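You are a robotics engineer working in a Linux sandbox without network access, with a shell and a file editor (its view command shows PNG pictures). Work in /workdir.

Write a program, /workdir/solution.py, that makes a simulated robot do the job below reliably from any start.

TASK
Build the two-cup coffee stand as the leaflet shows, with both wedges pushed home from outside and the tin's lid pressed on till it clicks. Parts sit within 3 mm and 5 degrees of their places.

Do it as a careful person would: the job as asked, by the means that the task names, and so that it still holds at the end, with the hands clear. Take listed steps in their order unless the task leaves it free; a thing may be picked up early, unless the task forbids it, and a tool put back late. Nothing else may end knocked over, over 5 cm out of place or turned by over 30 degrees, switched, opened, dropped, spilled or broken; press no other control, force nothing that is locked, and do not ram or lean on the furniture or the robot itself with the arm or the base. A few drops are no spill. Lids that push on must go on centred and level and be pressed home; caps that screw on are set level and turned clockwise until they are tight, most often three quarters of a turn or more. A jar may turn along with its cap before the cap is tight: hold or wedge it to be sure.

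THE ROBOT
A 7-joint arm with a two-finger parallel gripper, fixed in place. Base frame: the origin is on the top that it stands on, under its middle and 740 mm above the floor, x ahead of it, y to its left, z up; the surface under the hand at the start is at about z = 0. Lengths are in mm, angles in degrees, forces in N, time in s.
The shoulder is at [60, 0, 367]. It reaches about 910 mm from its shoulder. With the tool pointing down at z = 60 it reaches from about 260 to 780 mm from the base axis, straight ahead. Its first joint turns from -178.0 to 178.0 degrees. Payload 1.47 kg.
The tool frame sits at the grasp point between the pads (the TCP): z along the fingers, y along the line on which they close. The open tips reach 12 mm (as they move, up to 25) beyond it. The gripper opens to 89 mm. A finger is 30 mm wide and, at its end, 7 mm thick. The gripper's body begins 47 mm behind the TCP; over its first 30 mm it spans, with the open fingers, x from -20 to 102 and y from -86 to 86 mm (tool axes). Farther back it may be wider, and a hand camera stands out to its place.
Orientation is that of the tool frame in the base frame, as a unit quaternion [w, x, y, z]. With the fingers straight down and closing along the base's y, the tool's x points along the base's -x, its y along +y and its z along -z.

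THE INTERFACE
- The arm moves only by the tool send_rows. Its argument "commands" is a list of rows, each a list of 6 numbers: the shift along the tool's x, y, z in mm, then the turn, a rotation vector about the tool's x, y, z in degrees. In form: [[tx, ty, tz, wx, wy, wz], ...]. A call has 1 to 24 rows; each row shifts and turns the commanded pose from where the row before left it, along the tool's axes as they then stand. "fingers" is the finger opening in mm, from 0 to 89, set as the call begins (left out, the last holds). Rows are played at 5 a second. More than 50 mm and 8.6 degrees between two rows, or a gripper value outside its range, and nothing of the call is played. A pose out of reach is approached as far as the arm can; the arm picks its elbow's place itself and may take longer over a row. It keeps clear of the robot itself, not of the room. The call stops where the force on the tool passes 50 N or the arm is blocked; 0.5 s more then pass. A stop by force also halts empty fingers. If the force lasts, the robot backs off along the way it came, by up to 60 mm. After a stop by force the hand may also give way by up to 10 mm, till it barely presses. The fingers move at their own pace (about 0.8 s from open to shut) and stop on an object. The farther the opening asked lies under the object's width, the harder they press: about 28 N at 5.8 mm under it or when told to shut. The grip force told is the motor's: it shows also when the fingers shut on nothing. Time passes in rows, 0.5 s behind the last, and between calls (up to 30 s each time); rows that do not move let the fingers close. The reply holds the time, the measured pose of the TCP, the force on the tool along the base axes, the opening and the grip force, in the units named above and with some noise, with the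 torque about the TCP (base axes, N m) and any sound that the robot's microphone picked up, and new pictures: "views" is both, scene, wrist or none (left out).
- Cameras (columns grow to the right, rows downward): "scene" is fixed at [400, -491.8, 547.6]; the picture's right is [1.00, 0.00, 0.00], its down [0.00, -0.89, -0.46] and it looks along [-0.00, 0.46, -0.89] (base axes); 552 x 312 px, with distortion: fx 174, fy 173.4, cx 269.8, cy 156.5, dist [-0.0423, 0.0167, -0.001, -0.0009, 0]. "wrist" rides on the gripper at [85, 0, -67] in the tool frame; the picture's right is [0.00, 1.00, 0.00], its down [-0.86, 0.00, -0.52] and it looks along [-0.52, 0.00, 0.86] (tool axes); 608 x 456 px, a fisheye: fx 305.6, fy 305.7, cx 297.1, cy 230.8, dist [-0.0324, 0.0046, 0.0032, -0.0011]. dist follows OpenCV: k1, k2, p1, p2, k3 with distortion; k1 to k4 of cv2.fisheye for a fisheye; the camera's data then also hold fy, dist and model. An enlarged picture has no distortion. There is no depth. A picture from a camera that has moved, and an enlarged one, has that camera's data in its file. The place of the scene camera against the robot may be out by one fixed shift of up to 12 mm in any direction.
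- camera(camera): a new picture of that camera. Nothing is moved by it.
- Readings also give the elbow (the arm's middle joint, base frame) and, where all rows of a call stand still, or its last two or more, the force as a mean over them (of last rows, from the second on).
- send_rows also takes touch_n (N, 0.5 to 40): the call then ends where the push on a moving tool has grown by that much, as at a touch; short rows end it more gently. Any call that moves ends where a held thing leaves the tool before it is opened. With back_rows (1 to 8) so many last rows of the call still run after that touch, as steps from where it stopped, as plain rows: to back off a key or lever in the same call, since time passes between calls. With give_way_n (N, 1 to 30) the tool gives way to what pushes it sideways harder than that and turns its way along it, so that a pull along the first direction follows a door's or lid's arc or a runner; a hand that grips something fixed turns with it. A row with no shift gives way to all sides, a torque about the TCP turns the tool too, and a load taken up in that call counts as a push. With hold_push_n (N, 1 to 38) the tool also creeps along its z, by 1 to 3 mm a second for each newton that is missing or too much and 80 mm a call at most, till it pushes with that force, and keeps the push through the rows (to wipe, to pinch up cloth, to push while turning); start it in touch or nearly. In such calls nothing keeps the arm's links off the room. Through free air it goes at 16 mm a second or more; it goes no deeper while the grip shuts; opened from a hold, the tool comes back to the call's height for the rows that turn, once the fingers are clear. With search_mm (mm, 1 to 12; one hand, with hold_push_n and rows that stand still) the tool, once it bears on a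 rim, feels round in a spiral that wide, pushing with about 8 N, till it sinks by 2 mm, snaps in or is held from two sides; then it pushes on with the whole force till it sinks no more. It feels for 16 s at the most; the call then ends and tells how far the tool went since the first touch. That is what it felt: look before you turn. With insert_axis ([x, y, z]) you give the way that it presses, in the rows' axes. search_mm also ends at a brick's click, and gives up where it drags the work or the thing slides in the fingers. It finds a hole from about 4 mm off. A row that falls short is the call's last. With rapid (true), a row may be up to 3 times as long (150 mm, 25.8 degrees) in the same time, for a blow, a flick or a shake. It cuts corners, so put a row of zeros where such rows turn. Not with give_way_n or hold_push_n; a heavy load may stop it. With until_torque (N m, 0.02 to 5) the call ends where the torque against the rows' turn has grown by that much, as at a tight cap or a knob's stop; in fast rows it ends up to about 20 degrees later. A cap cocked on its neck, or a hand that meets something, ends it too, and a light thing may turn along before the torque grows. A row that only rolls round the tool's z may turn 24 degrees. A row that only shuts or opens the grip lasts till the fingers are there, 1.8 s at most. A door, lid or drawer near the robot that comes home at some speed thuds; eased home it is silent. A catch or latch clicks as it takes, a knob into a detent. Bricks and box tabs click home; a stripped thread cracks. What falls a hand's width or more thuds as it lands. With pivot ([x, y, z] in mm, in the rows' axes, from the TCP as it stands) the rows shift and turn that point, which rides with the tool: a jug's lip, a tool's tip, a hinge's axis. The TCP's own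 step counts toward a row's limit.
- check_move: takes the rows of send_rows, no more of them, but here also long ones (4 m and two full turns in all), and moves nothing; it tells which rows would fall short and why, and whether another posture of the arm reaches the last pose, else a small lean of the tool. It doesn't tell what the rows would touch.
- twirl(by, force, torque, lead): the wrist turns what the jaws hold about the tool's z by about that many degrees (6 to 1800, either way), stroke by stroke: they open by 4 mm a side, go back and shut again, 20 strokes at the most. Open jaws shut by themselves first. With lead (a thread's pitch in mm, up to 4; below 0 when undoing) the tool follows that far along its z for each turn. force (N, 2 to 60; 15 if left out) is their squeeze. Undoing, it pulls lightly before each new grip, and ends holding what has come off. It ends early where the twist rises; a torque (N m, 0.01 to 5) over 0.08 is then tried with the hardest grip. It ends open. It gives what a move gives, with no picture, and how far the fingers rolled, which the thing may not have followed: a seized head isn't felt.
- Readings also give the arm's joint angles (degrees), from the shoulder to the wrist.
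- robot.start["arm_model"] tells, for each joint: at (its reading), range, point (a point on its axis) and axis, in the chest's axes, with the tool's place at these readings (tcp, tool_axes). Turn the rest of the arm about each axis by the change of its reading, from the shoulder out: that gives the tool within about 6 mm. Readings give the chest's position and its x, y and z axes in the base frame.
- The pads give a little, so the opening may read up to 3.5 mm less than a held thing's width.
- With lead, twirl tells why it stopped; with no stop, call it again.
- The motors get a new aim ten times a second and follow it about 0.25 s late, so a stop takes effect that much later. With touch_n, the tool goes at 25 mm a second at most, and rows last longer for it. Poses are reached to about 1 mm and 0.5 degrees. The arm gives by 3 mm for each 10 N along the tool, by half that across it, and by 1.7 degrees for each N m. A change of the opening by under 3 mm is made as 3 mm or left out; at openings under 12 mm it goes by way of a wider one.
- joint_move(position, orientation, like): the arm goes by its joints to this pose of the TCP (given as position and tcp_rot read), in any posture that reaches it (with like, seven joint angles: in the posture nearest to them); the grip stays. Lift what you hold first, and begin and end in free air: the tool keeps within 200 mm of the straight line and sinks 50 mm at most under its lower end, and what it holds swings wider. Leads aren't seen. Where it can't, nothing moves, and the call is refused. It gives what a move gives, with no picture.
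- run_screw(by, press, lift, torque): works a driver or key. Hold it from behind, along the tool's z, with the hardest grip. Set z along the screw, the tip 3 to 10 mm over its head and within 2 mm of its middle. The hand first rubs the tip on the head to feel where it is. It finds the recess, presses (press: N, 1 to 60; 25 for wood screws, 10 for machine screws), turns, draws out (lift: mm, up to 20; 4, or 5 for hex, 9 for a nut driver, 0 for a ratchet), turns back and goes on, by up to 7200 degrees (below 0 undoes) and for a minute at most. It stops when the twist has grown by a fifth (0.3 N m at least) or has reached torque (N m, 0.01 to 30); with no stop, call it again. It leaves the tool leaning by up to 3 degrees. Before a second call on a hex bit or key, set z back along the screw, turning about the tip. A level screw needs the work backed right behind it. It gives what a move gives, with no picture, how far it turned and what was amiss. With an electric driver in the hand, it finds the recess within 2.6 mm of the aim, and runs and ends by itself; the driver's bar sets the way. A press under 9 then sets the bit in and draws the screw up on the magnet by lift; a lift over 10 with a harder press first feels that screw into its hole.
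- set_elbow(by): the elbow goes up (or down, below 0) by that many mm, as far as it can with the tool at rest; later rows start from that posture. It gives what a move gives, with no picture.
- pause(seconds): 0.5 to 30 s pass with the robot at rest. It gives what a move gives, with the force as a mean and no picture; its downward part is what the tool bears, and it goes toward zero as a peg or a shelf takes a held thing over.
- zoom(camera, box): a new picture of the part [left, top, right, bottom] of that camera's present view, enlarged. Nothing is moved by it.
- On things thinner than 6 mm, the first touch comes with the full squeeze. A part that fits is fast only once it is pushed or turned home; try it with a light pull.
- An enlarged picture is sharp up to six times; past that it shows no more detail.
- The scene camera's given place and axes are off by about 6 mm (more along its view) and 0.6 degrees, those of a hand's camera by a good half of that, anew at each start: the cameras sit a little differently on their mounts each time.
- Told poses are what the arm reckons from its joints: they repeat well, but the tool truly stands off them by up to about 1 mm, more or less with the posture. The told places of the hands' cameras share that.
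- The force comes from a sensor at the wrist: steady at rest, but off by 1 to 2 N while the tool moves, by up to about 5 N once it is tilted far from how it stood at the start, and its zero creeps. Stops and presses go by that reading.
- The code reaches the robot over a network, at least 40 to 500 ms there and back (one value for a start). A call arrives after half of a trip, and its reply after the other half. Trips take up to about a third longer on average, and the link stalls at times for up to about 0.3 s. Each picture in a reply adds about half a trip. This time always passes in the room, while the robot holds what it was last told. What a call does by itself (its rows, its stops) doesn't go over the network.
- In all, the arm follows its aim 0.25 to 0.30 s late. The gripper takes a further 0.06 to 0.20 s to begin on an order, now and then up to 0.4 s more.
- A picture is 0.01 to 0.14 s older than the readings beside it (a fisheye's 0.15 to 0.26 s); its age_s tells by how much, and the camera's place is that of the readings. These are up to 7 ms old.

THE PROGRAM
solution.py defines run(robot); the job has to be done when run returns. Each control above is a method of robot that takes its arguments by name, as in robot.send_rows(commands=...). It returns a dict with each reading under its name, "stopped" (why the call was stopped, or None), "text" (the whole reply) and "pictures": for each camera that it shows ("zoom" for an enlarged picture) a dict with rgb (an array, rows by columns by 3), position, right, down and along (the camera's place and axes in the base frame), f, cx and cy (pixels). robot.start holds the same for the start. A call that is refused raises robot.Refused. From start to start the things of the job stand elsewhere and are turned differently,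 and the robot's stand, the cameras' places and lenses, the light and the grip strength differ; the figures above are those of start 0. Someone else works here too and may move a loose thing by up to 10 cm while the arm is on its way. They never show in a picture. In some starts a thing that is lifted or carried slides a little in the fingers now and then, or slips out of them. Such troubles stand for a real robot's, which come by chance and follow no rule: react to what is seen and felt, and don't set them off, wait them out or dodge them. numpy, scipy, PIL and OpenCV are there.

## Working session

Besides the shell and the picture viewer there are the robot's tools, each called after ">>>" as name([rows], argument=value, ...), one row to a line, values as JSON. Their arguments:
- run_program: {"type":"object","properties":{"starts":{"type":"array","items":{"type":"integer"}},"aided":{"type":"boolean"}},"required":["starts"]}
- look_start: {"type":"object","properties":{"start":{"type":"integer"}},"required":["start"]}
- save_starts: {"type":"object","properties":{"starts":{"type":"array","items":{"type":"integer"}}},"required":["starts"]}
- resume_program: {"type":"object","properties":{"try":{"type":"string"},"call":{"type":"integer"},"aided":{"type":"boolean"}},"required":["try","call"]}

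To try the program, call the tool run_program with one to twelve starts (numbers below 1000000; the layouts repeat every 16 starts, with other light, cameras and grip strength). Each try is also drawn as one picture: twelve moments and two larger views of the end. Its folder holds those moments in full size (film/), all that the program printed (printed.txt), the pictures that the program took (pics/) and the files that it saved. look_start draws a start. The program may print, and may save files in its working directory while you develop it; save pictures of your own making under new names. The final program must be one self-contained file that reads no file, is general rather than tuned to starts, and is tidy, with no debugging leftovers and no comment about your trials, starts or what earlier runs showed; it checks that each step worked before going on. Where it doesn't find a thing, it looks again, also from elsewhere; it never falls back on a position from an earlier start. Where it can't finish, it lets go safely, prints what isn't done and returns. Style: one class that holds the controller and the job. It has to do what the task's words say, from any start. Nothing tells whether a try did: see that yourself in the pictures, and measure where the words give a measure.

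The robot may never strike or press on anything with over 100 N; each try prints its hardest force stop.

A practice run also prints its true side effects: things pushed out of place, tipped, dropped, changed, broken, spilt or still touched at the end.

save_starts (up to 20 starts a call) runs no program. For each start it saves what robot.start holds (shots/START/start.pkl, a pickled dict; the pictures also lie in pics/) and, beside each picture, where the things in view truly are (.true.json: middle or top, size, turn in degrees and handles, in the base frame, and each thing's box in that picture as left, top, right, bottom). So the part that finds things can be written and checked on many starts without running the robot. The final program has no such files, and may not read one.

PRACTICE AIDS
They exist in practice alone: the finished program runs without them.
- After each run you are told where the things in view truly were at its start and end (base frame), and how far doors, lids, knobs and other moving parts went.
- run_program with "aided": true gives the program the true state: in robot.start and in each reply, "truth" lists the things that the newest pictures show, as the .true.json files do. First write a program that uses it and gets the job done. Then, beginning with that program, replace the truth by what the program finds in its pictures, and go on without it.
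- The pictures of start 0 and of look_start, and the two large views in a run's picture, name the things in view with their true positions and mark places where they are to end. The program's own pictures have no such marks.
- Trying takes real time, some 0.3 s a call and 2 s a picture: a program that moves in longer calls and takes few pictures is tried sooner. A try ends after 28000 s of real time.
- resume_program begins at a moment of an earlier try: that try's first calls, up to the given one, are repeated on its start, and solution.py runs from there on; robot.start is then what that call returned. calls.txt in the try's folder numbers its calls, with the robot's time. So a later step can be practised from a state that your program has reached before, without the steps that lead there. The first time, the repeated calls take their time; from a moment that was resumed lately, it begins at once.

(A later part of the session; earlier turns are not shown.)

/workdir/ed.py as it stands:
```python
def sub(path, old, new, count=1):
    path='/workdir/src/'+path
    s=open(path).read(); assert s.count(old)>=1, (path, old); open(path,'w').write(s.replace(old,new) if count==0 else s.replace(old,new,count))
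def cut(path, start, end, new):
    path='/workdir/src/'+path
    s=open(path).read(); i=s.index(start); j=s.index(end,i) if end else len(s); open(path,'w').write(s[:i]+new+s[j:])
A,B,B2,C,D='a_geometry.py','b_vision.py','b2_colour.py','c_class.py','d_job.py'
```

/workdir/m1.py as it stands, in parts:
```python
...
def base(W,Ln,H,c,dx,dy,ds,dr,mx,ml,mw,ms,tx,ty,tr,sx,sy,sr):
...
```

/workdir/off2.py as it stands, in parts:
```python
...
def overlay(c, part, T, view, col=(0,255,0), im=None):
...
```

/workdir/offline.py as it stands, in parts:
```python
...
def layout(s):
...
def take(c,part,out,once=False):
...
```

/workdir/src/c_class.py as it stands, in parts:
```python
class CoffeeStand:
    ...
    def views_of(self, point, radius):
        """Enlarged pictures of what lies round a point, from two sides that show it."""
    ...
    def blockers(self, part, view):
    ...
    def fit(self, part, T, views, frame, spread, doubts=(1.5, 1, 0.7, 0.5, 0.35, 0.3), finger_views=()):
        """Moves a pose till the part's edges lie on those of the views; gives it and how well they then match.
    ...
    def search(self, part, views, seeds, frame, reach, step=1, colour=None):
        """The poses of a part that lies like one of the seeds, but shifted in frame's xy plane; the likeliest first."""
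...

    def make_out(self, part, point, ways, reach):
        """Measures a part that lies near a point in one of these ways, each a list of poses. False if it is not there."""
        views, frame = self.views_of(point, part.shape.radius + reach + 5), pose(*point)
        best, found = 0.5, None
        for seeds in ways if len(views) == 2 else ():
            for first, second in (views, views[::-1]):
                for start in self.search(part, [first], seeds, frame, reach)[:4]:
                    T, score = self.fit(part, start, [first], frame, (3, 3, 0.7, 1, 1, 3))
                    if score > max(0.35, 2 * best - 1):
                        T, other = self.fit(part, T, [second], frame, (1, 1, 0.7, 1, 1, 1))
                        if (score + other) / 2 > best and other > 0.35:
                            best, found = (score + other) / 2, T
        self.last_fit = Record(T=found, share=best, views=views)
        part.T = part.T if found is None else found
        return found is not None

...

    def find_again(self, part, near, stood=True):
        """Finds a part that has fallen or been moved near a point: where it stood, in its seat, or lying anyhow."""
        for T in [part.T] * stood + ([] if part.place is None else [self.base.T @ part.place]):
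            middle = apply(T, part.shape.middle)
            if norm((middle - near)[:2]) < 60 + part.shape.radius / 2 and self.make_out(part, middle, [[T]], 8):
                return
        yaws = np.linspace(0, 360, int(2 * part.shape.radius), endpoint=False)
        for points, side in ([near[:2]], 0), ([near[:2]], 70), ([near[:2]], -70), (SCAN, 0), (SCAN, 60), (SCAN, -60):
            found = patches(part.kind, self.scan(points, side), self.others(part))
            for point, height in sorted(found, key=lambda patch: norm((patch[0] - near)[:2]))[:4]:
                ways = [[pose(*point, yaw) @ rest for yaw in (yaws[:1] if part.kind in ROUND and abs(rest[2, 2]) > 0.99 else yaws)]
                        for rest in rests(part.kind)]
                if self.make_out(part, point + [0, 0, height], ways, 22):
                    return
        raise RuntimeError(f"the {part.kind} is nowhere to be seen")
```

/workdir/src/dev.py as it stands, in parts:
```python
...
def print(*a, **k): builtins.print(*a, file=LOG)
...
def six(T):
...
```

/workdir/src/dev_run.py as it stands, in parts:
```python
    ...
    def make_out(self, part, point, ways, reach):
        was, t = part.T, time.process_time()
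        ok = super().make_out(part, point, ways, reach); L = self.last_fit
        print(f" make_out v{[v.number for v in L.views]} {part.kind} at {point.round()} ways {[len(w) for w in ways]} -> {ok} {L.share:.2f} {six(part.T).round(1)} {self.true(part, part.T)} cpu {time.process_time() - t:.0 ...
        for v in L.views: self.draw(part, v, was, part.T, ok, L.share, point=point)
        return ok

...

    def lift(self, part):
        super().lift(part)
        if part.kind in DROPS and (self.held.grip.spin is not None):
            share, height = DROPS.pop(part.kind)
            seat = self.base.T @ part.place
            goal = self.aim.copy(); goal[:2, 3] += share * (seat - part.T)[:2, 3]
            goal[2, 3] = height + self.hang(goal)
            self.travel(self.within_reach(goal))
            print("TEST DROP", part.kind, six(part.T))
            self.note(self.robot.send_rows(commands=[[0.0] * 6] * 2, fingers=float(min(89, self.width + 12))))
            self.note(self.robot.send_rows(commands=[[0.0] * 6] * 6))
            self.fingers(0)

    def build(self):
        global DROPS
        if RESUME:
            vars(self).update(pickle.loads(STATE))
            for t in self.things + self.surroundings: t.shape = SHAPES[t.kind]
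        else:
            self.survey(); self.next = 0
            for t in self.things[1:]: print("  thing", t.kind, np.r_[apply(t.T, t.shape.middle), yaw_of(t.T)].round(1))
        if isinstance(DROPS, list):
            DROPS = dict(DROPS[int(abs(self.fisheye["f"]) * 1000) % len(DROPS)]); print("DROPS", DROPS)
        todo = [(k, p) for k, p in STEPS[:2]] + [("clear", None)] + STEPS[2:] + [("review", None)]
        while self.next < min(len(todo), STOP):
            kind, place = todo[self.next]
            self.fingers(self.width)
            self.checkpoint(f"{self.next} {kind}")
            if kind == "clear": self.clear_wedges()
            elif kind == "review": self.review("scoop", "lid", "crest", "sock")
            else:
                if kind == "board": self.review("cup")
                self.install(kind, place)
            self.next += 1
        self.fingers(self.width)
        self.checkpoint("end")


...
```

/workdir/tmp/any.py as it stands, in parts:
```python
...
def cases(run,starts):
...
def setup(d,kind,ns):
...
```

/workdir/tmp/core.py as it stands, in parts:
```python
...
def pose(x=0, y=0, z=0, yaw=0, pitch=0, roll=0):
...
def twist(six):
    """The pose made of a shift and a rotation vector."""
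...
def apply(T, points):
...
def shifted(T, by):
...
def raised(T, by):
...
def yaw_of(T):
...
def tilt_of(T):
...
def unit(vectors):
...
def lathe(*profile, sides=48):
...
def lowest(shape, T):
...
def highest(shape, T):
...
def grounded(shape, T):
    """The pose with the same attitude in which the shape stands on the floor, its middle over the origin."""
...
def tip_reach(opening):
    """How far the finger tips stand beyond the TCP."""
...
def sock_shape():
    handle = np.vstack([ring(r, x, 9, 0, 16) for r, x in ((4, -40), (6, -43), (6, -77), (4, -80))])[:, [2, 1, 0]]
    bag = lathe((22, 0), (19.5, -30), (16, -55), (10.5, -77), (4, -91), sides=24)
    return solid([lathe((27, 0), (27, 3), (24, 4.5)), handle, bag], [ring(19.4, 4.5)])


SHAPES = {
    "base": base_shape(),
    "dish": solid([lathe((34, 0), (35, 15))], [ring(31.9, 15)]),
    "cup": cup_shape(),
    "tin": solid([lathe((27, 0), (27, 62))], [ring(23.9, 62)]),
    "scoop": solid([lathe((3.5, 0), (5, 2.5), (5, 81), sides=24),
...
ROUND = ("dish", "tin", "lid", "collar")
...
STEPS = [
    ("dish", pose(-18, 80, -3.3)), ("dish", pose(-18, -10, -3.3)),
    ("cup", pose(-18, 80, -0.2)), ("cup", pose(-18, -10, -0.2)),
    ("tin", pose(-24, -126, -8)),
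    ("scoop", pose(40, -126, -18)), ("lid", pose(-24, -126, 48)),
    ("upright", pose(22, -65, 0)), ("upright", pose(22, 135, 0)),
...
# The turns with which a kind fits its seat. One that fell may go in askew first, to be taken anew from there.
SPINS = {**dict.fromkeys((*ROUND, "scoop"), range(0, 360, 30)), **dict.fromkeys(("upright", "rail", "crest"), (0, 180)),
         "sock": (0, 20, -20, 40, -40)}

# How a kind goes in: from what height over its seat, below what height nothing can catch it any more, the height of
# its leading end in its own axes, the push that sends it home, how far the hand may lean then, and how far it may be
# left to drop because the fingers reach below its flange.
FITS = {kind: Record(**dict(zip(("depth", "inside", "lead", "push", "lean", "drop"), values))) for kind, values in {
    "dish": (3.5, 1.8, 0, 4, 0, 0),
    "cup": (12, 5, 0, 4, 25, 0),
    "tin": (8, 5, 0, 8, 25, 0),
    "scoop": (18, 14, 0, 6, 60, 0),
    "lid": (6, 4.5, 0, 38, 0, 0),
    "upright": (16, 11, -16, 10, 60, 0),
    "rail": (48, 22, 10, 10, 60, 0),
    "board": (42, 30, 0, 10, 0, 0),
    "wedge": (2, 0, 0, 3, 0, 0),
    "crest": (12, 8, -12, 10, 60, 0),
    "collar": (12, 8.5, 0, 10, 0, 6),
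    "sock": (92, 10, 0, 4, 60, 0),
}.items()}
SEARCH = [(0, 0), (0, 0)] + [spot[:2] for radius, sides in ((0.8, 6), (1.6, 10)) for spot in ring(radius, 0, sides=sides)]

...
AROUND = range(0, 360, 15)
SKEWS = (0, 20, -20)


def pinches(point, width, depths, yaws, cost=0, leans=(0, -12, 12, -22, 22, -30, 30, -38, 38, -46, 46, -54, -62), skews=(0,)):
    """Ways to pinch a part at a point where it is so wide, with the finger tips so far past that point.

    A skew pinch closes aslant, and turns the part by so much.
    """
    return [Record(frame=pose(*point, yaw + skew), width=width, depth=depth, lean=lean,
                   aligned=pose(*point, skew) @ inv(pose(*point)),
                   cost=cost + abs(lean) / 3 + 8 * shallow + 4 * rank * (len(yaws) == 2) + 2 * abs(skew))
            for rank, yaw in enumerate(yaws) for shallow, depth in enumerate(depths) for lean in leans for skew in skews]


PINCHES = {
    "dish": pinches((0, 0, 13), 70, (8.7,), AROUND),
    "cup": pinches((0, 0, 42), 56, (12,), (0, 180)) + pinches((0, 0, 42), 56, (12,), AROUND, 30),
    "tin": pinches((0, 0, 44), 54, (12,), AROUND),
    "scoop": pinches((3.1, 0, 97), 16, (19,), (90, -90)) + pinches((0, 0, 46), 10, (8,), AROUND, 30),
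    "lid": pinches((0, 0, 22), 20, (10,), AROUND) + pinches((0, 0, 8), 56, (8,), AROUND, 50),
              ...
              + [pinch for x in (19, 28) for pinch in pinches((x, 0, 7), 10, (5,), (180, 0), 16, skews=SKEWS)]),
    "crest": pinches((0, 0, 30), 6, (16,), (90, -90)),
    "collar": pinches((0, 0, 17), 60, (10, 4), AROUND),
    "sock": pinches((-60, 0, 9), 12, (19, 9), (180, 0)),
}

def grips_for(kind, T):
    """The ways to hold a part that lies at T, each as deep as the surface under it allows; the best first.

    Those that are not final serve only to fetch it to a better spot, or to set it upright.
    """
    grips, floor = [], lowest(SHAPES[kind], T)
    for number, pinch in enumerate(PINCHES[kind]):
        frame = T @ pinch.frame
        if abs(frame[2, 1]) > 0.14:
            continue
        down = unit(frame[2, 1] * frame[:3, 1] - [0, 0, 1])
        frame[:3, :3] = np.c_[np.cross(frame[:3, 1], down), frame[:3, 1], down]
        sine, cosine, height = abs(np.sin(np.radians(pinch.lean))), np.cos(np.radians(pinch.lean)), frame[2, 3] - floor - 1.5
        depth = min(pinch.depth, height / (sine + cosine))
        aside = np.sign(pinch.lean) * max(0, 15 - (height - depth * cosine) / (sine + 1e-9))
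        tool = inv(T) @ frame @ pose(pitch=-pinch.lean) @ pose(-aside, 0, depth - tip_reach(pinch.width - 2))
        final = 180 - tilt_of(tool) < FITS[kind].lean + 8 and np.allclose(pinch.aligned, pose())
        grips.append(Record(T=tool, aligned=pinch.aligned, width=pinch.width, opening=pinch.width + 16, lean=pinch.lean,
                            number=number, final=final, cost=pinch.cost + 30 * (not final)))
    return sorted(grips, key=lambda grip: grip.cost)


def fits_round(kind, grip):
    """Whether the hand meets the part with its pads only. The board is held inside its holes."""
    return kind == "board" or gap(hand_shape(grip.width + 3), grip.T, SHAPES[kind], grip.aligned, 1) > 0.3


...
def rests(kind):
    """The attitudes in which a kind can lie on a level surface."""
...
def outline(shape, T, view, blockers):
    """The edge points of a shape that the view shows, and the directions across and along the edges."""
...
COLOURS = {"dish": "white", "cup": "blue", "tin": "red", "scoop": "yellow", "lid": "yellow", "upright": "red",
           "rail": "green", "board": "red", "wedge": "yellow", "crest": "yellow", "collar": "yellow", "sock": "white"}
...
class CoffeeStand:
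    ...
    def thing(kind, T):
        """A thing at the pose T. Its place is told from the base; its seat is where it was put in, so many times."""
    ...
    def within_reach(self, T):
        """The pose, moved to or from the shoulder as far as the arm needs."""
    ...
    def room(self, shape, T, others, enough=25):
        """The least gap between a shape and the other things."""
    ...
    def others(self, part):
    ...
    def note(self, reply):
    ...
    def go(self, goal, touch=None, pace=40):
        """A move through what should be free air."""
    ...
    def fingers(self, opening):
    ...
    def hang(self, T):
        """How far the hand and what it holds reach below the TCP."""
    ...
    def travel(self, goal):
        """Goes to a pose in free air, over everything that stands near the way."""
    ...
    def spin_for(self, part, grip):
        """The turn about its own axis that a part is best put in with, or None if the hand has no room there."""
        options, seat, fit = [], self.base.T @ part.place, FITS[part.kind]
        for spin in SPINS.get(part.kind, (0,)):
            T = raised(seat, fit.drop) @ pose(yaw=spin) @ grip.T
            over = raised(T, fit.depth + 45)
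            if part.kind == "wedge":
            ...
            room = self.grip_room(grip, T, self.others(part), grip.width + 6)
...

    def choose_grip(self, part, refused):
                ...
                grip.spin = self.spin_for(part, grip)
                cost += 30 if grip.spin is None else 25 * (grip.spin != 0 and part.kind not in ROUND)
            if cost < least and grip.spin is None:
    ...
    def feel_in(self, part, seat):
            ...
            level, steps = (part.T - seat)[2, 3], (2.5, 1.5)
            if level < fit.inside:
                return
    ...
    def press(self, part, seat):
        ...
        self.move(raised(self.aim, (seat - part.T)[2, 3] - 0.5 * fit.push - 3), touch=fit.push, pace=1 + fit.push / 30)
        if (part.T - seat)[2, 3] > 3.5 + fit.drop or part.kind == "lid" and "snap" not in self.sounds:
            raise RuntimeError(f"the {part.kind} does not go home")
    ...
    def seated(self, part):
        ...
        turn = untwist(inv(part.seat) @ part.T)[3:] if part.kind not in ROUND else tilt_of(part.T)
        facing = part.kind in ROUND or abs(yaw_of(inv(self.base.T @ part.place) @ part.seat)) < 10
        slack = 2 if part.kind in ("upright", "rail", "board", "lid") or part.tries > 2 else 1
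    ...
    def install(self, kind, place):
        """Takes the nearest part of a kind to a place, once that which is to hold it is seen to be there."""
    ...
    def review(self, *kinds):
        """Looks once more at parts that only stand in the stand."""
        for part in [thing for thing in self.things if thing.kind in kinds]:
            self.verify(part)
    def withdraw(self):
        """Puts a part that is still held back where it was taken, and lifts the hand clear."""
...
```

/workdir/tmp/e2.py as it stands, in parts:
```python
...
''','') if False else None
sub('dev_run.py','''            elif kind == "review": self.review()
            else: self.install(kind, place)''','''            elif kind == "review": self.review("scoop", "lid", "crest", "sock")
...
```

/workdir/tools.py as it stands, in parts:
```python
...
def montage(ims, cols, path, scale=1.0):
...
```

```bash
cd /workdir; cat tmp/cover.py; cat > tmp/e4.py <<'E'
from ed import *
sub(A,'''lathe((22, 0), (19.5, -30), (16, -55), (10.5, -77), (4, -91), sides=24)''','''lathe((21.6, 0), (18.7, -30), (16, -55), (11.3, -77), (4.4, -91), sides=24)''')
sub(A,'''lathe((27, 0), (27, 3), (24, 4.5)), handle, bag''','''lathe((27, 0), (27, 3.4), (24.8, 4.5)), handle, bag''')
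cut(A,'# How a kind goes in: from','SEARCH =','''# How a kind goes in: from what height over its seat, below what height nothing can catch it any more, the height of
# its leading end in its own axes, the push that sends it home, and how far the hand may lean then.
FITS = {kind: Record(**dict(zip(("depth", "inside", "lead", "push", "lean"), values))) for kind, values in {
    "dish": (3.5, 1.8, 0, 4, 8),
    "cup": (12, 5, 0, 4, 33),
    "tin": (8, 5, 0, 8, 33),
    "scoop": (18, 14, 0, 6, 68),
    "lid": (6, 4.5, 0, 38, 8),
    "upright": (16, 11, -16, 10, 68),
    "rail": (48, 22, 10, 10, 68),
    "board": (42, 30, 0, 10, 8),
    "wedge": (2, 0, 0, 3, 8),
    "crest": (12, 8, -12, 10, 68),
    "collar": (12, 2.5, 0, 10, 8),
    "sock": (92, 10, 0, 4, 68),
}.items()}
''')
cut(A,'def pinches(point','PINCHES = {','''def pinches(point, width, depths, yaws, cost=0, leans=LEANS, skews=(0,), about=pose(), drop=0):
    """Ways to pinch a part at a point where it is so wide, with the finger tips so far past that point.

    The yaws turn round the z axis of about. A skew pinch closes aslant, and turns the part by so much. Where the
    fingers reach below a flange, the part has to drop the last bit into its seat.
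    """
    return [Record(frame=pose(*point) @ about @ pose(yaw=yaw + skew), width=width, depth=depth, lean=lean, drop=drop,
                   aligned=pose(*point, skew) @ inv(pose(*point)),
                   cost=cost + abs(lean) / 3 + 8 * shallow + 4 * rank * (len(yaws) == 2) + 2 * abs(skew))
            for rank, yaw in enumerate(yaws) for shallow, depth in enumerate(depths) for lean in leans for skew in skews]


''')
sub(A,'SKEWS = (0, 20, -20)\n','SKEWS = (0, 20, -20)\nLEANS = (0, -12, 12, -22, 22, -30, 30, -38, 38, -46, 46, -54, -62)\n')
sub(A,'''    "crest": pinches((0, 0, 30), 6, (16,), (90, -90)),
    "collar": pinches((0, 0, 17), 60, (10, 4), AROUND),
    "sock": pinches((-60, 0, 9), 12, (19, 9), (180, 0)),
''','''    "crest": pinches((0, 0, 30), 6, (16, 4), (90, -90)) + pinches((0, 0, 26), 83, (4,), (0, 180), 30),
    "collar": pinches((0, 0, 17), 60, (10, 4), AROUND, drop=6),
    "sock": (pinches((-60, 0, 9), 12, (19, 9), (180, 0)) + pinches((-58, 0, 9), 12, (8,), AROUND, 20, about=pose(pitch=90))
             + pinches((0, 0, 2), 54, (6,), AROUND, 30, drop=18)),
''')
sub(A,'''pinches((0, 0, 46), 10, (8,), AROUND, 30)''','''pinches((0, 0, 46), 10, (8, 4), AROUND, 30)''')
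cut(A,'    grips, floor = [], lowest','def fits_round','''    grips, floor = [], max(0, lowest(SHAPES[kind], T))
    for number, pinch in enumerate(PINCHES[kind]):
        frame = T @ pinch.frame
        slant = abs(frame[2, 1])
        if slant > 0.7:
            continue
        down = unit(frame[2, 1] * frame[:3, 1] - [0, 0, 1])
        frame[:3, :3] = np.c_[np.cross(frame[:3, 1], down), frame[:3, 1], down]
        opening = min(89, pinch.width + (16 if slant < 0.2 else 9))
        height = (frame[2, 3] - floor - 1.5 - max(0, slant - 0.02) * (opening / 2 + 7)) / -down[2]
        sine, cosine = abs(np.sin(np.radians(pinch.lean))), np.cos(np.radians(pinch.lean))
        depth = min(pinch.depth, height / (sine + cosine))
        if slant > 0.1 and depth < 3:
            continue
        aside = np.sign(pinch.lean) * max(0, 15 - (height - depth * cosine) / (sine + 1e-9))
        tool = inv(T) @ frame @ pose(pitch=-pinch.lean) @ pose(-aside, 0, depth - tip_reach(pinch.width - 2))
        final = 180 - tilt_of(tool) < FITS[kind].lean and np.allclose(pinch.aligned, pose())
        grips.append(Record(T=tool, aligned=pinch.aligned, width=pinch.width, opening=opening, lean=pinch.lean, number=number,
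                            drop=pinch.drop, final=final, cost=pinch.cost + 30 * (not final) + 40 * slant))
    return sorted(grips, key=lambda grip: grip.cost)


''')
sub(D,"raised(seat, fit.drop)","raised(seat, grip.drop)")
sub(D,"if level < fit.inside:","if level < fit.inside + self.held.grip.drop:")
sub(D,"> 3.5 + fit.drop or","> 3.5 + self.held.grip.drop or")
sub(A,'''SPINS = {**dict.fromkeys((*ROUND, "scoop"), range(0, 360, 30)), **dict.fromkeys(("upright", "rail", "crest"), (0, 180)),
         "sock": (0, 20, -20, 40, -40)}
''','''SPINS = {**dict.fromkeys((*ROUND, "scoop"), range(0, 360, 30)), **dict.fromkeys(("upright", "rail", "crest"), (0, 180)),
         "sock": (0, 20, -20, 40, -40)}
FRONTED = ("scoop", "upright", "sock")
''')
sub(D,"25 * (grip.spin != 0 and part.kind not in ROUND)","25 * (grip.spin != 0 and part.kind in FRONTED)")
sub(D,"facing = part.kind in ROUND or abs(","facing = part.kind not in FRONTED or abs(")
cut(C,'    def make_out(self','    def find_again(self','''    def judge(self, part, start, views, tilt):
        """Fits a pose, free to tilt by about so much, to the views; gives how well it shows in each, and the pose."""
        frame, scores = pose(*apply(start, part.shape.middle)), []
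        T = self.fit(part, start, views, frame, (3, 3, 0.7 * tilt, tilt, tilt, 4), (2, 2, 1.5, 1.5, 1, 1, 0.7, 0.5, 0.35))[0]
        for view in views:
            shown, whole = (len(outline(part.shape, T, view, blockers)[0]) for blockers in (self.blockers(part, view), []))
            score = self.fit(part, T, [view], frame, (0.7, 0.7, 0, 0, 0, 0), (0.7, 0.5, 0.35, 0.3))[1]
            scores.append(score * min(1, 0.4 + shown / (whole + 1)) * (lowest(part.shape, T) > -5))
        return (min(scores) + np.mean(scores)) / 2, T

    def any_attitude(self, part, views, point, reach):
        """The likeliest poses of a part that lies or leans anyhow near a point, by a search from coarse to fine."""
        def varied(T):
            middle = pose(*apply(T, shape.middle))
            T = middle @ twist(step * np.r_[0, 0, 1.2, [80 / shape.radius] * 3] * chance.normal(size=6)) @ inv(middle) @ T
            if step > 2 and chance.random() < 0.4:
                T = T @ pose(yaw=chance.uniform(0, 360))
            return raised(T, max(0, -2 - lowest(shape, T)))

        shape, chance = part.shape, np.random.default_rng(0)
        seeds = [grounded(shape, twist(np.r_[0, 0, 0, turn])) for turn in Rotation.random(4000, chance).as_rotvec(degrees=True)]
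        seeds = sorted(seeds, key=lambda T: apply(T, shape.centre)[2] * chance.uniform(0.3, 1))[:1500]
        seeds = [shifted(T, point + [0, 0, chance.uniform(0, 20)]) for T in seeds]
        for step, keep in ((5, 60), (4, 40), (3, 25), (2, 12), (1.5, 10)):
            best = []
            for T in self.search(part, views, seeds, pose(), reach, step, COLOURS[part.kind]):
                if len(best) < keep and all(np.abs(apply(T - other, shape.corners)).max() > 2 * step for other in best):
                    best.append(T)
            seeds, reach = best + [varied(T) for T in best for _ in range(18)], 2 * step
        return best

    def make_out(self, part, point, seeds, reach, anyhow=False):
        """Measures a part that lies near a point like one of the seeds, or else anyhow. False if it is not there."""
        views, fits = self.views_of(point, part.shape.radius + reach + 25 * anyhow + 5), [(0.5, None)]
        if len(views) == 2:
            fits += [self.judge(part, T, views, 1) for T in self.search(part, views, seeds, pose(), reach)[:10]]
            if anyhow and max(score for score, _ in fits) < 0.72:
                starts = self.any_attitude(part, views, np.r_[point[:2], lowest(part.shape, seeds[0])], reach + 20)
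                fits += [(score - 0.04, T) for score, T in (self.judge(part, T, views, 4) for T in starts)]
        best, found = max(fits, key=lambda fit: fit[0])
        self.last_fit = Record(T=found, share=best, views=views, fits=fits)
        part.T = part.T if found is None else found
        return found is not None

''')
sub(C,"self.make_out(part, middle, [[T]], 8)","self.make_out(part, middle, [T], 8)")
sub(C,'''                ways = [[pose(*point, yaw) @ rest for yaw in (yaws[:1] if part.kind in ROUND and abs(rest[2, 2]) > 0.99 else yaws)]
                        for rest in rests(part.kind)]
                if self.make_out(part, point + [0, 0, height], ways, 22):
''','''                seeds = [pose(*point, yaw) @ rest for rest in rests(part.kind)
                         for yaw in (yaws[:1] if part.kind in ROUND and abs(rest[2, 2]) > 0.99 else yaws)]
                if self.make_out(part, point + [0, 0, height], seeds, 22, anyhow=True):
''')
sub('dev.py' if 'def make_out' in open('/workdir/src/dev.py').read() else 'dev_run.py','''    def make_out(self, part, point, ways, reach):
        was, t = part.T, time.process_time()
        ok = super().make_out(part, point, ways, reach); L = self.last_fit''','''    def make_out(self, part, point, ways, reach, anyhow=False):
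        was, t = part.T, time.process_time()
        ok = super().make_out(part, point, ways, reach, anyhow); L = self.last_fit''')
sub('dev.py' if 'def make_out' in open('/workdir/src/dev.py').read() else 'dev_run.py',"ways {[len(w) for w in ways]}","{len(ways)} {np.array([f[0] for f in L.fits[1:]]).round(2).tolist() if anyhow else ''}")
E
python tmp/e4.py
sed -i 's/np.abs(apply(T - other, shape.corners)).max()/np.abs(apply(T - other, shape.corners)).max()/' src/c_class.py
cat > tmp/any2.py <<'E'
from off2 import *
sys.path.insert(0,'tmp'); import any as A
ims=[]; rng=np.random.default_rng(1)
for d,kind,t,ns in A.cases(int(sys.argv[1]),eval(sys.argv[2])):
    if len(sys.argv)>3 and kind not in sys.argv[3]: continue
    c,part,V=A.setup(d,kind,ns); V=V[1:3]; c.views_of=lambda *a:V
    t0=time.time(); point=np.r_[t['centre'][:2]+rng.uniform(-15,15,2),0]
    yaws = np.linspace(0, 360, int(2 * part.shape.radius), endpoint=False)
    seeds = [pose(*point, yaw) @ rest for rest in rests(part.kind) for yaw in (yaws[:1] if part.kind in ROUND and abs(rest[2, 2]) > 0.99 else yaws)]
    ok=c.make_out(part,point,seeds,22,True); T=part.T
    print(d[5:],kind,ok,np.array([f[0] for f in c.last_fit.fits[1:]]),'err',(apply(T,part.shape.middle)-t['centre']).round(1),'tilt',round(tilt_of(T)),t['tilt'],'low',round(lowest(part.shape,T),1),f'{time.time()-t0:.0f}s',flush=True)
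    ims.append(overlay(c,part,T,V[0]))
tools.montage(ims,4,'tmp/a.png',0.6)
E
python tmp/any2.py 38 0,1,2
```

```text
import sys; sys.path.insert(0,'/workdir')
from offline import *
c=layout(0); ws=[t for t in c.things if t.kind=='wedge']; c.things=[t for t in c.things if t is not ws[1] and t.kind not in('board','lid','tin')]
kind=sys.argv[1]; w=ws[0]; w.kind=kind; w.shape=SHAPES[kind]
for y in (-60,-110,-130,-150,-170):
    row=[]
    for x in (70,100,120,135,150,165,180):
        n=0
        yaws=range(0,360,45) if kind not in ROUND else (0,)
        for yaw in yaws:
            w.T=pose(x,y,0,yaw+10)@pose(*(-w.shape.middle*[1,1,0]))
            try: c.choose_grip(w,set()); n+=1
            except RuntimeError: pass
        row.append(n)
    print(y,row,flush=True)
038_start0 sock True [0.75 0.55 0.56 0.75 0.75 0.55 0.57 0.56 0.56 0.74] err [ 0.4  0.  -0.9] tilt 80 80 low -2.3 34s
038_start0 sock True [0.71 0.71 0.57 0.57 0.57 0.71 0.57 0.56 0.57 0.7  0.62 0.6  0.59 0.6  0.59 0.6  0.62 0.6  0.61 0.69] err [0.1 0.1 0.1] tilt 80 80 low -1.2 52s
038_start0 crest True [0.72 0.71 0.72 0.72 0.75 0.86 0.74 0.74 0.75 0.75] err [ 0.   0.1 -0.4] tilt 89 90 low -1.2 7s
038_start0 scoop True [0.8  0.58 0.8  0.59 0.51 0.8  0.8  0.59 0.51 0.36] err [-0.3 -0.8 -0.8] tilt 86 86 low -0.6 6s
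038_start1 sock True [0.22 0.21 0.19 0.19 0.17 0.18 0.18 0.22 0.23 0.16 0.52 0.62 0.62 0.61 0.53 0.61 0.48 0.47 0.45 0.61] err [ 0.8  0.8 -0.1] tilt 51 51 low 0.5 52s
038_start1 sock True [0.58 0.56 0.53 0.56 0.56 0.58 0.52 0.59 0.53 0.53 0.58 0.57 0.59 0.56 0.59 0.62 0.52 0.59 0.58 0.51] err [ 1.7 -0.   0.3] tilt 80 80 low -1.8 56s
038_start1 crest True [0.9  0.61 0.51 0.51 0.89 0.49 0.56 0.48 0.89 0.89] err [ 0.1 -0.5 -0.9] tilt 174 172 low -0.4 7s
038_start1 scoop True [0.28 0.28 0.3  0.28 0.29 0.3  0.28 0.29 0.35 0.34 0.87 0.68 0.83 0.86 0.54 0.85 0.53 0.62 0.79 0.63] err [ 2.2 -0.3  0.2] tilt 39 39 low -0.0 19s
038_start2 sock True [0.8  0.61 0.62 0.8  0.63 0.61 0.63 0.63 0.8  0.61] err [-1.   0.  -0.4] tilt 80 80 low -1.9 37s
038_start2 sock True [0.61 0.57 0.59 0.59 0.57 0.61 0.59 0.59 0.64 0.6  0.73 0.74 0.72 0.68 0.67 0.73 0.73 0.63 0.73 0.74] err [-0.4 -0.1 -0.7] tilt 80 80 low -2.6 57s
038_start2 crest True [0.9  0.91 0.91 0.91 0.9  0.9  0.8  0.81 0.72 0.72] err [-1.1  0.5 -0.3] tilt 89 90 low -0.9 7s
038_start2 scoop True [0.44 0.43 0.45 0.5  0.43 0.44 0.41 0.43 0.42 0.42 0.6  0.57 0.86 0.86 0.56 0.85 0.66 0.86 0.69 0.86] err [-1.3  0.2  0.2] tilt 67 68 low -0.7 18s
```

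```bash
cd /workdir; cat > tmp/cover2.py <<'E'
from offline import *
kinds=sys.argv[1].split(','); rng=np.random.default_rng(0); N=int(sys.argv[2])
for kind in kinds:
    step=[i for i,(k,_) in enumerate(STEPS) if k==kind][-1]
    c=layout(0)
    for k,place in STEPS[:step]:
        parts=[t for t in c.things if t.kind==k and t.place is None]
        if not parts: c.things.append(c.thing(k,pose())); parts=[c.things[-1]]
        parts[0].place=place; parts[0].T=c.base.T@place
    for w,p in zip([t for t in c.things if t.kind=='wedge' and t.place is None],((100,-520),(280,-560))): w.T=pose(*p)
    part=[t for t in c.things if t.kind==kind and t.place is None][0]; part.place=STEPS[step][1]
    for r,rest in enumerate(rests(kind)):
        if tilt_of(rest)<3 and kind not in('crest','scoop'): continue
        print(kind,'rest',r,'down',(-rest[2,:3]).round(2),'h',round(apply(rest,part.shape.centre)[2],1))
        if apply(rest,part.shape.centre)[2]>1.6*min(apply(R,part.shape.centre)[2] for R in rests(kind)) and kind not in ROUND: continue
        for n in range(N):
            while True:
                p=rng.uniform([130,-650],[480,-50]) if kind not in('rail','upright','crest','scoop') else rng.uniform([200,-350],[520,150])
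                T=pose(*p,0,rng.uniform(0,360))@rest
                if c.room(part.shape,T,c.others(part))>3: break
            part.T=T; out=[]; t=time.time(); g0=c.choose_grip
            def cg(*a):
                g=g0(*a); out.append(f'spin{g.spin} sl{abs((part.T@g.T)[2,1]):.1f} w{g.width}'); return g
            c.choose_grip=cg
            take(c,part,out); del c.choose_grip
            print('   ',p.round(),round(yaw_of(T@inv(rest))),' '.join(out)[:210],f'{time.time()-t:.0f}s',flush=True)
E
(timeout 560 python tmp/cover2.py sock,scoop 3 > tmp/c1.txt 2>&1 &) ; timeout 560 python tmp/cover2.py upright,crest 4 > tmp/c2.txt 2>&1; sleep 5; cat tmp/c1.txt tmp/c2.txt
```

```text
sock rest 0 down [-0.29 -0.94 -0.2 ] h 17.4
    [ 353. -488.] 15 spinNone sl0.1 w12 <tilt 79 drop 0> sock[#299 l0 r25->286,-587 3s] spin0 sl0.0 w54 sock(#435 l30 r25) 4s
    [ 136. -162.] -31 spin0 sl0.0 w54 sock(#435 l30 r20) 0s
    [ 457. -160.] 1 spin0 sl0.0 w54 sock(#435 l30 r3) 1s
sock rest 1 down [-0.29  0.94 -0.2 ] h 17.4
    [ 173. -248.] -127 spinNone sl0.0 w54 <tilt 79 drop 0> sock[#457 l12 r14->128,-450 4s] spin0 sl0.3 w12 sock(#104 l0 r25) 4s
    [ 159. -150.] -77 spinNone sl0.5 w54 <tilt 79 drop 0> sock[#491 l46 r2->81,-438 3s] spin0 sl0.3 w12 sock(#104 l0 r25) 3s
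    [ 248. -560.] 162 spin0 sl0.3 w12 sock(#105 l-12 r25) 0s
sock rest 2 down [ 0.13  0.97 -0.2 ] h 18.5
    [ 272. -531.] 33 spin0 sl0.3 w12 sock(#104 l0 r25) 0s
    [ 333. -471.] -118 spin0 sl0.4 w54 sock(#456 l-12 r9) 0s
    [200. -85.] 131 spin0 sl0.3 w12 sock(#106 l12 r4) 0s
sock rest 3 down [ 0.13 -0.97 -0.2 ] h 18.5
    [ 167. -273.] -26 spin0 sl0.4 w54 sock(#437 l38 r9) 3s
    [ 462. -374.] -87 spinNone sl0.2 w12 <tilt 79 drop 0> sock[#130 l0 r5->298,-604 5s] spin0 sl0.0 w54 sock(#435 l30 r25) 6s
    [ 456. -581.] -98 spin0 sl0.4 w54 sock(#439 l46 r14) 1s
sock rest 4 down [ 0.54  0.82 -0.2 ] h 19.7
    [182. -66.] -40 spin0 sl0.4 w12 sock(#91 l0 r24) 0s
    [ 144. -211.] -139 spin0 sl0.2 w12 sock(#262 l12 r20) 0s
    [ 140. -218.] 6 spinNone sl0.4 w12 <tilt 79 drop 0> sock[#299 l0 r5->69,-405 3s] spin0 sl0.2 w12 sock(#104 l0 r25) 3s
upright rest 0 down [ 0.  1. -0.] h 9.0
    [ 485. -236.] -136 spinNone sl0.0 w28 <tilt 90 drop 0> upright[#26 l0 r15->-100,-350 3s] spin0 sl0.0 w28 upright(#35 l-46 r25) 4s
    [ 455. -235.] 19 spin180 sl0.0 w46 upright(#57 l-30 r7) 0s
    [ 498. -293.] -98 spinNone sl0.0 w46 <tilt 90 drop 0> upright[#65 l0 r20->-105,-375 4s] spin0 sl0.0 w28 upright(#35 l-46 r18) 4s
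    [ 484. -237.] 45 spinNone sl0.0 w28 <tilt 90 drop 0> upright[#26 l0 r3->260,-449 4s] spin0 sl0.0 w28 upright(#35 l-46 r25) 4s
upright rest 1 down [-0. -1. -0.] h 9.0
    [ 487. -265.] 54 spinNone sl0.0 w28 <tilt 90 drop 0> upright[#26 l0 r25->-106,-380 4s] spin0 sl0.0 w46 upright(#70 l-30 r25) 4s
    [ 511. -314.] -79 spin0 sl0.0 w46 upright(#70 l-30 r3) 0s
    [ 504. -335.] 24 spin0 sl0.0 w46 upright(#70 l-30 r25) 0s
    [ 473. -284.] -174 spin0 sl0.0 w46 upright(#70 l-30 r15) 0s
upright rest 2 down [-1. -0. -0.] h 27.9
upright rest 3 down [ 1. -0. -0.] h 30.1
upright rest 5 down [ 0. -0.  1.] h 116.4
crest rest 0 down [-1. -0. -0.] h 3.0
    [258.  41.] 98 spinNone sl0.0 w83 <tilt 90 drop 0> crest[#67 l12 r16->135,-365 0s] spin180 sl0.0 w83 crest(#58 l30 r25) 1s
    [211. 144.] -66 !!the hand has no room to take the crest [218. 128.] 0s
    [240.  74.] 93 !!the hand has no room to take the crest [239.  92.] 0s
    [279.  36.] -87 spin180 sl0.0 w83 crest(#58 l30 r18) 0s
crest rest 1 down [ 1. -0. -0.] h 3.0
    [ 471. -282.] -91 spin0 sl0.0 w83 crest(#57 l-30 r16) 0s
    [ 461. -305.] -31 spin0 sl0.0 w83 crest(#71 l30 r24) 0s
    [ 448. -252.] 106 spinNone sl0.0 w83 <tilt 90 drop 0> crest[#54 l12 r3->334,-510 2s] spin0 sl0.0 w83 crest(#57 l-30 r23) 2s
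    [ 204. -294.] 58 !!the hand has no room to take the crest [ 195. -309.] 0s
crest rest 2 down [0.  0.1 1. ] h 23.8
crest rest 3 down [-0. -0. -1.] h 35.2
```

```bash
cd /workdir; tail -22 tmp/c1.txt | cut -c1-200; cat > tmp/e5.py <<'E'
from ed import *
sub(A,'''    "crest": pinches((0, 0, 30), 6, (16, 4), (90, -90)) + pinches((0, 0, 26), 83, (4,), (0, 180), 30),
''','''    "crest": (pinches((0, 0, 30), 6, (16, 4), (90, -90)) + pinches((0, 0, 26), 83, (4,), (0, 180), 30)
              + pinches((0, 0, 17.5), 59, (4,), (0, 180), 20, about=pose(roll=90))),
''')
sub(C,"int(2 * part.shape.radius), endpoint","int(1.5 * part.shape.radius), endpoint")
f='dev.py' if 'def lift' in open('/workdir/src/dev.py').read() else 'dev_run.py'
cut(f,'    def lift(self, part):','    def build(self):','''    def lift(self, part):
        super().lift(part)
        if part.kind in DROPS and (self.held.grip.spin is not None):
            share, height = DROPS.pop(part.kind)
            seat = self.base.T @ part.place
            if share:
                goal = self.aim.copy(); goal[:2, 3] += share * (seat - part.T)[:2, 3]
                top = max([120] + [highest(t.shape, t.T) for t in self.others(part) if norm(apply(t.T, t.shape.middle)[:2] - goal[:2, 3]) < t.shape.radius + 110])
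                goal[2, 3] = top + height + self.hang(goal)
                self.travel(self.within_reach(goal))
            else:
                self.go(raised(self.aim, height - 30))
            print("TEST DROP", part.kind, round(share, 2), six(part.T))
            self.note(self.robot.send_rows(commands=[[0.0] * 6] * 2, fingers=float(min(89, self.width + 12))))
            self.note(self.robot.send_rows(commands=[[0.0] * 6] * 6))
            self.fingers(0)

''')
sub(f,'''            DROPS = dict(DROPS[int(abs(self.fisheye["f"]) * 1000) % len(DROPS)]); print("DROPS", DROPS)
''','''            rng = np.random.default_rng(int(abs(self.fisheye["f"]) * 1000))
            DROPS = {str(rng.choice(k.split("|"))): (rng.uniform(0.1, 0.6) * (rng.random() < 0.6), rng.uniform(5, 40)) for k in DROPS}; print("DROPS", DROPS)
''')
sub(f,'''                self.install(kind, place)
''','''                try: self.install(kind, place)
                except RuntimeError as e:
                    print("GAVE UP", kind, e); builtins.print("gave up", kind, str(e)[:60])
                    if kind not in ("scoop", "crest", "sock", "lid", "rail", "cup", "wedge"): raise
                    self.withdraw()
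                    for t in self.things:
                        if t.place is place: t.kind_failed = True
''')
sub(D,"for part in [thing for thing in self.things if thing.kind in kinds]:","for part in [thing for thing in self.things if thing.kind in kinds and thing.seat is not None]:")
E
python tmp/e5.py; ./mk.sh 'DROPS=["scoop","crest","sock","cup|tin|lid","dish|collar|wedge","upright|none"]'
```

```text
    [ 358. -486.] -107 spin0 sl0.1 w12 sock(#264 l22 r12) 0s
    [ 460. -574.] -49 !!the hand has no room to take the sock [ 497. -599.] 1s
sock rest 7 down [ 0.82 -0.54 -0.2 ] h 20.5
    [ 151. -422.] 155 spin0 sl0.3 w54 sock(#668 l-30 r25) 2s
    [ 238. -488.] -49 spin0 sl0.5 w12 sock(#2 l12 r25) 0s
    [ 438. -344.] 124 spin0 sl0.5 w12 sock(#352 l-12 r7) 1s
sock rest 8 down [ 0.97  0.13 -0.2 ] h 20.8
    [ 438. -163.] -120 spin0 sl0.2 w12 sock(#199 l22 r10) 0s
    [ 332. -534.] -171 spin0 sl0.1 w12 sock(#2 l12 r25) 0s
    [ 313. -597.] -7 spin0 sl0.1 w12 sock(#2 l12 r22) 0s
sock rest 10 down [0.15 0.01 0.99] h 50.1
sock rest 11 down [-0.   -0.41  0.91] h 52.5
sock rest 12 down [0.   0.41 0.91] h 52.5
scoop rest 0 down [ 0.99  0.11 -0.07] h 6.5
    [ 416. -191.] -104 spin240 sl0.1 w10 scoop(#342 l22 r10) 1s
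    [ 467. -159.] 117 spin240 sl0.1 w10 scoop(#342 l22 r8) 1s
    [ 425. -203.] -84 spin240 sl0.1 w10 scoop(#342 l22 r11) 2s
scoop rest 1 down [-1. -0. -0.] h 8.6
    [ 441. -130.] -148 spinNone sl0.0 w10 <tilt 90 drop 0> scoop[#26 l0 r13->39,-346 1s] spin0 sl0.0 w10 scoop(#347 l-46 r25) 2s
    [ 423. -186.] 63 spin0 sl0.0 w10 scoop(#347 l-46 r5) 0s
    [ 502. -250.] -176 spinNone sl0.0 w10 <tilt 90 drop 0> scoop[#26 l0 r14->36,-350 1s] spin0 sl0.0 w10 scoop(#347 l-46 r25) 2s
scoop rest 2 down [-0. -0. -1.] h 72.0
```

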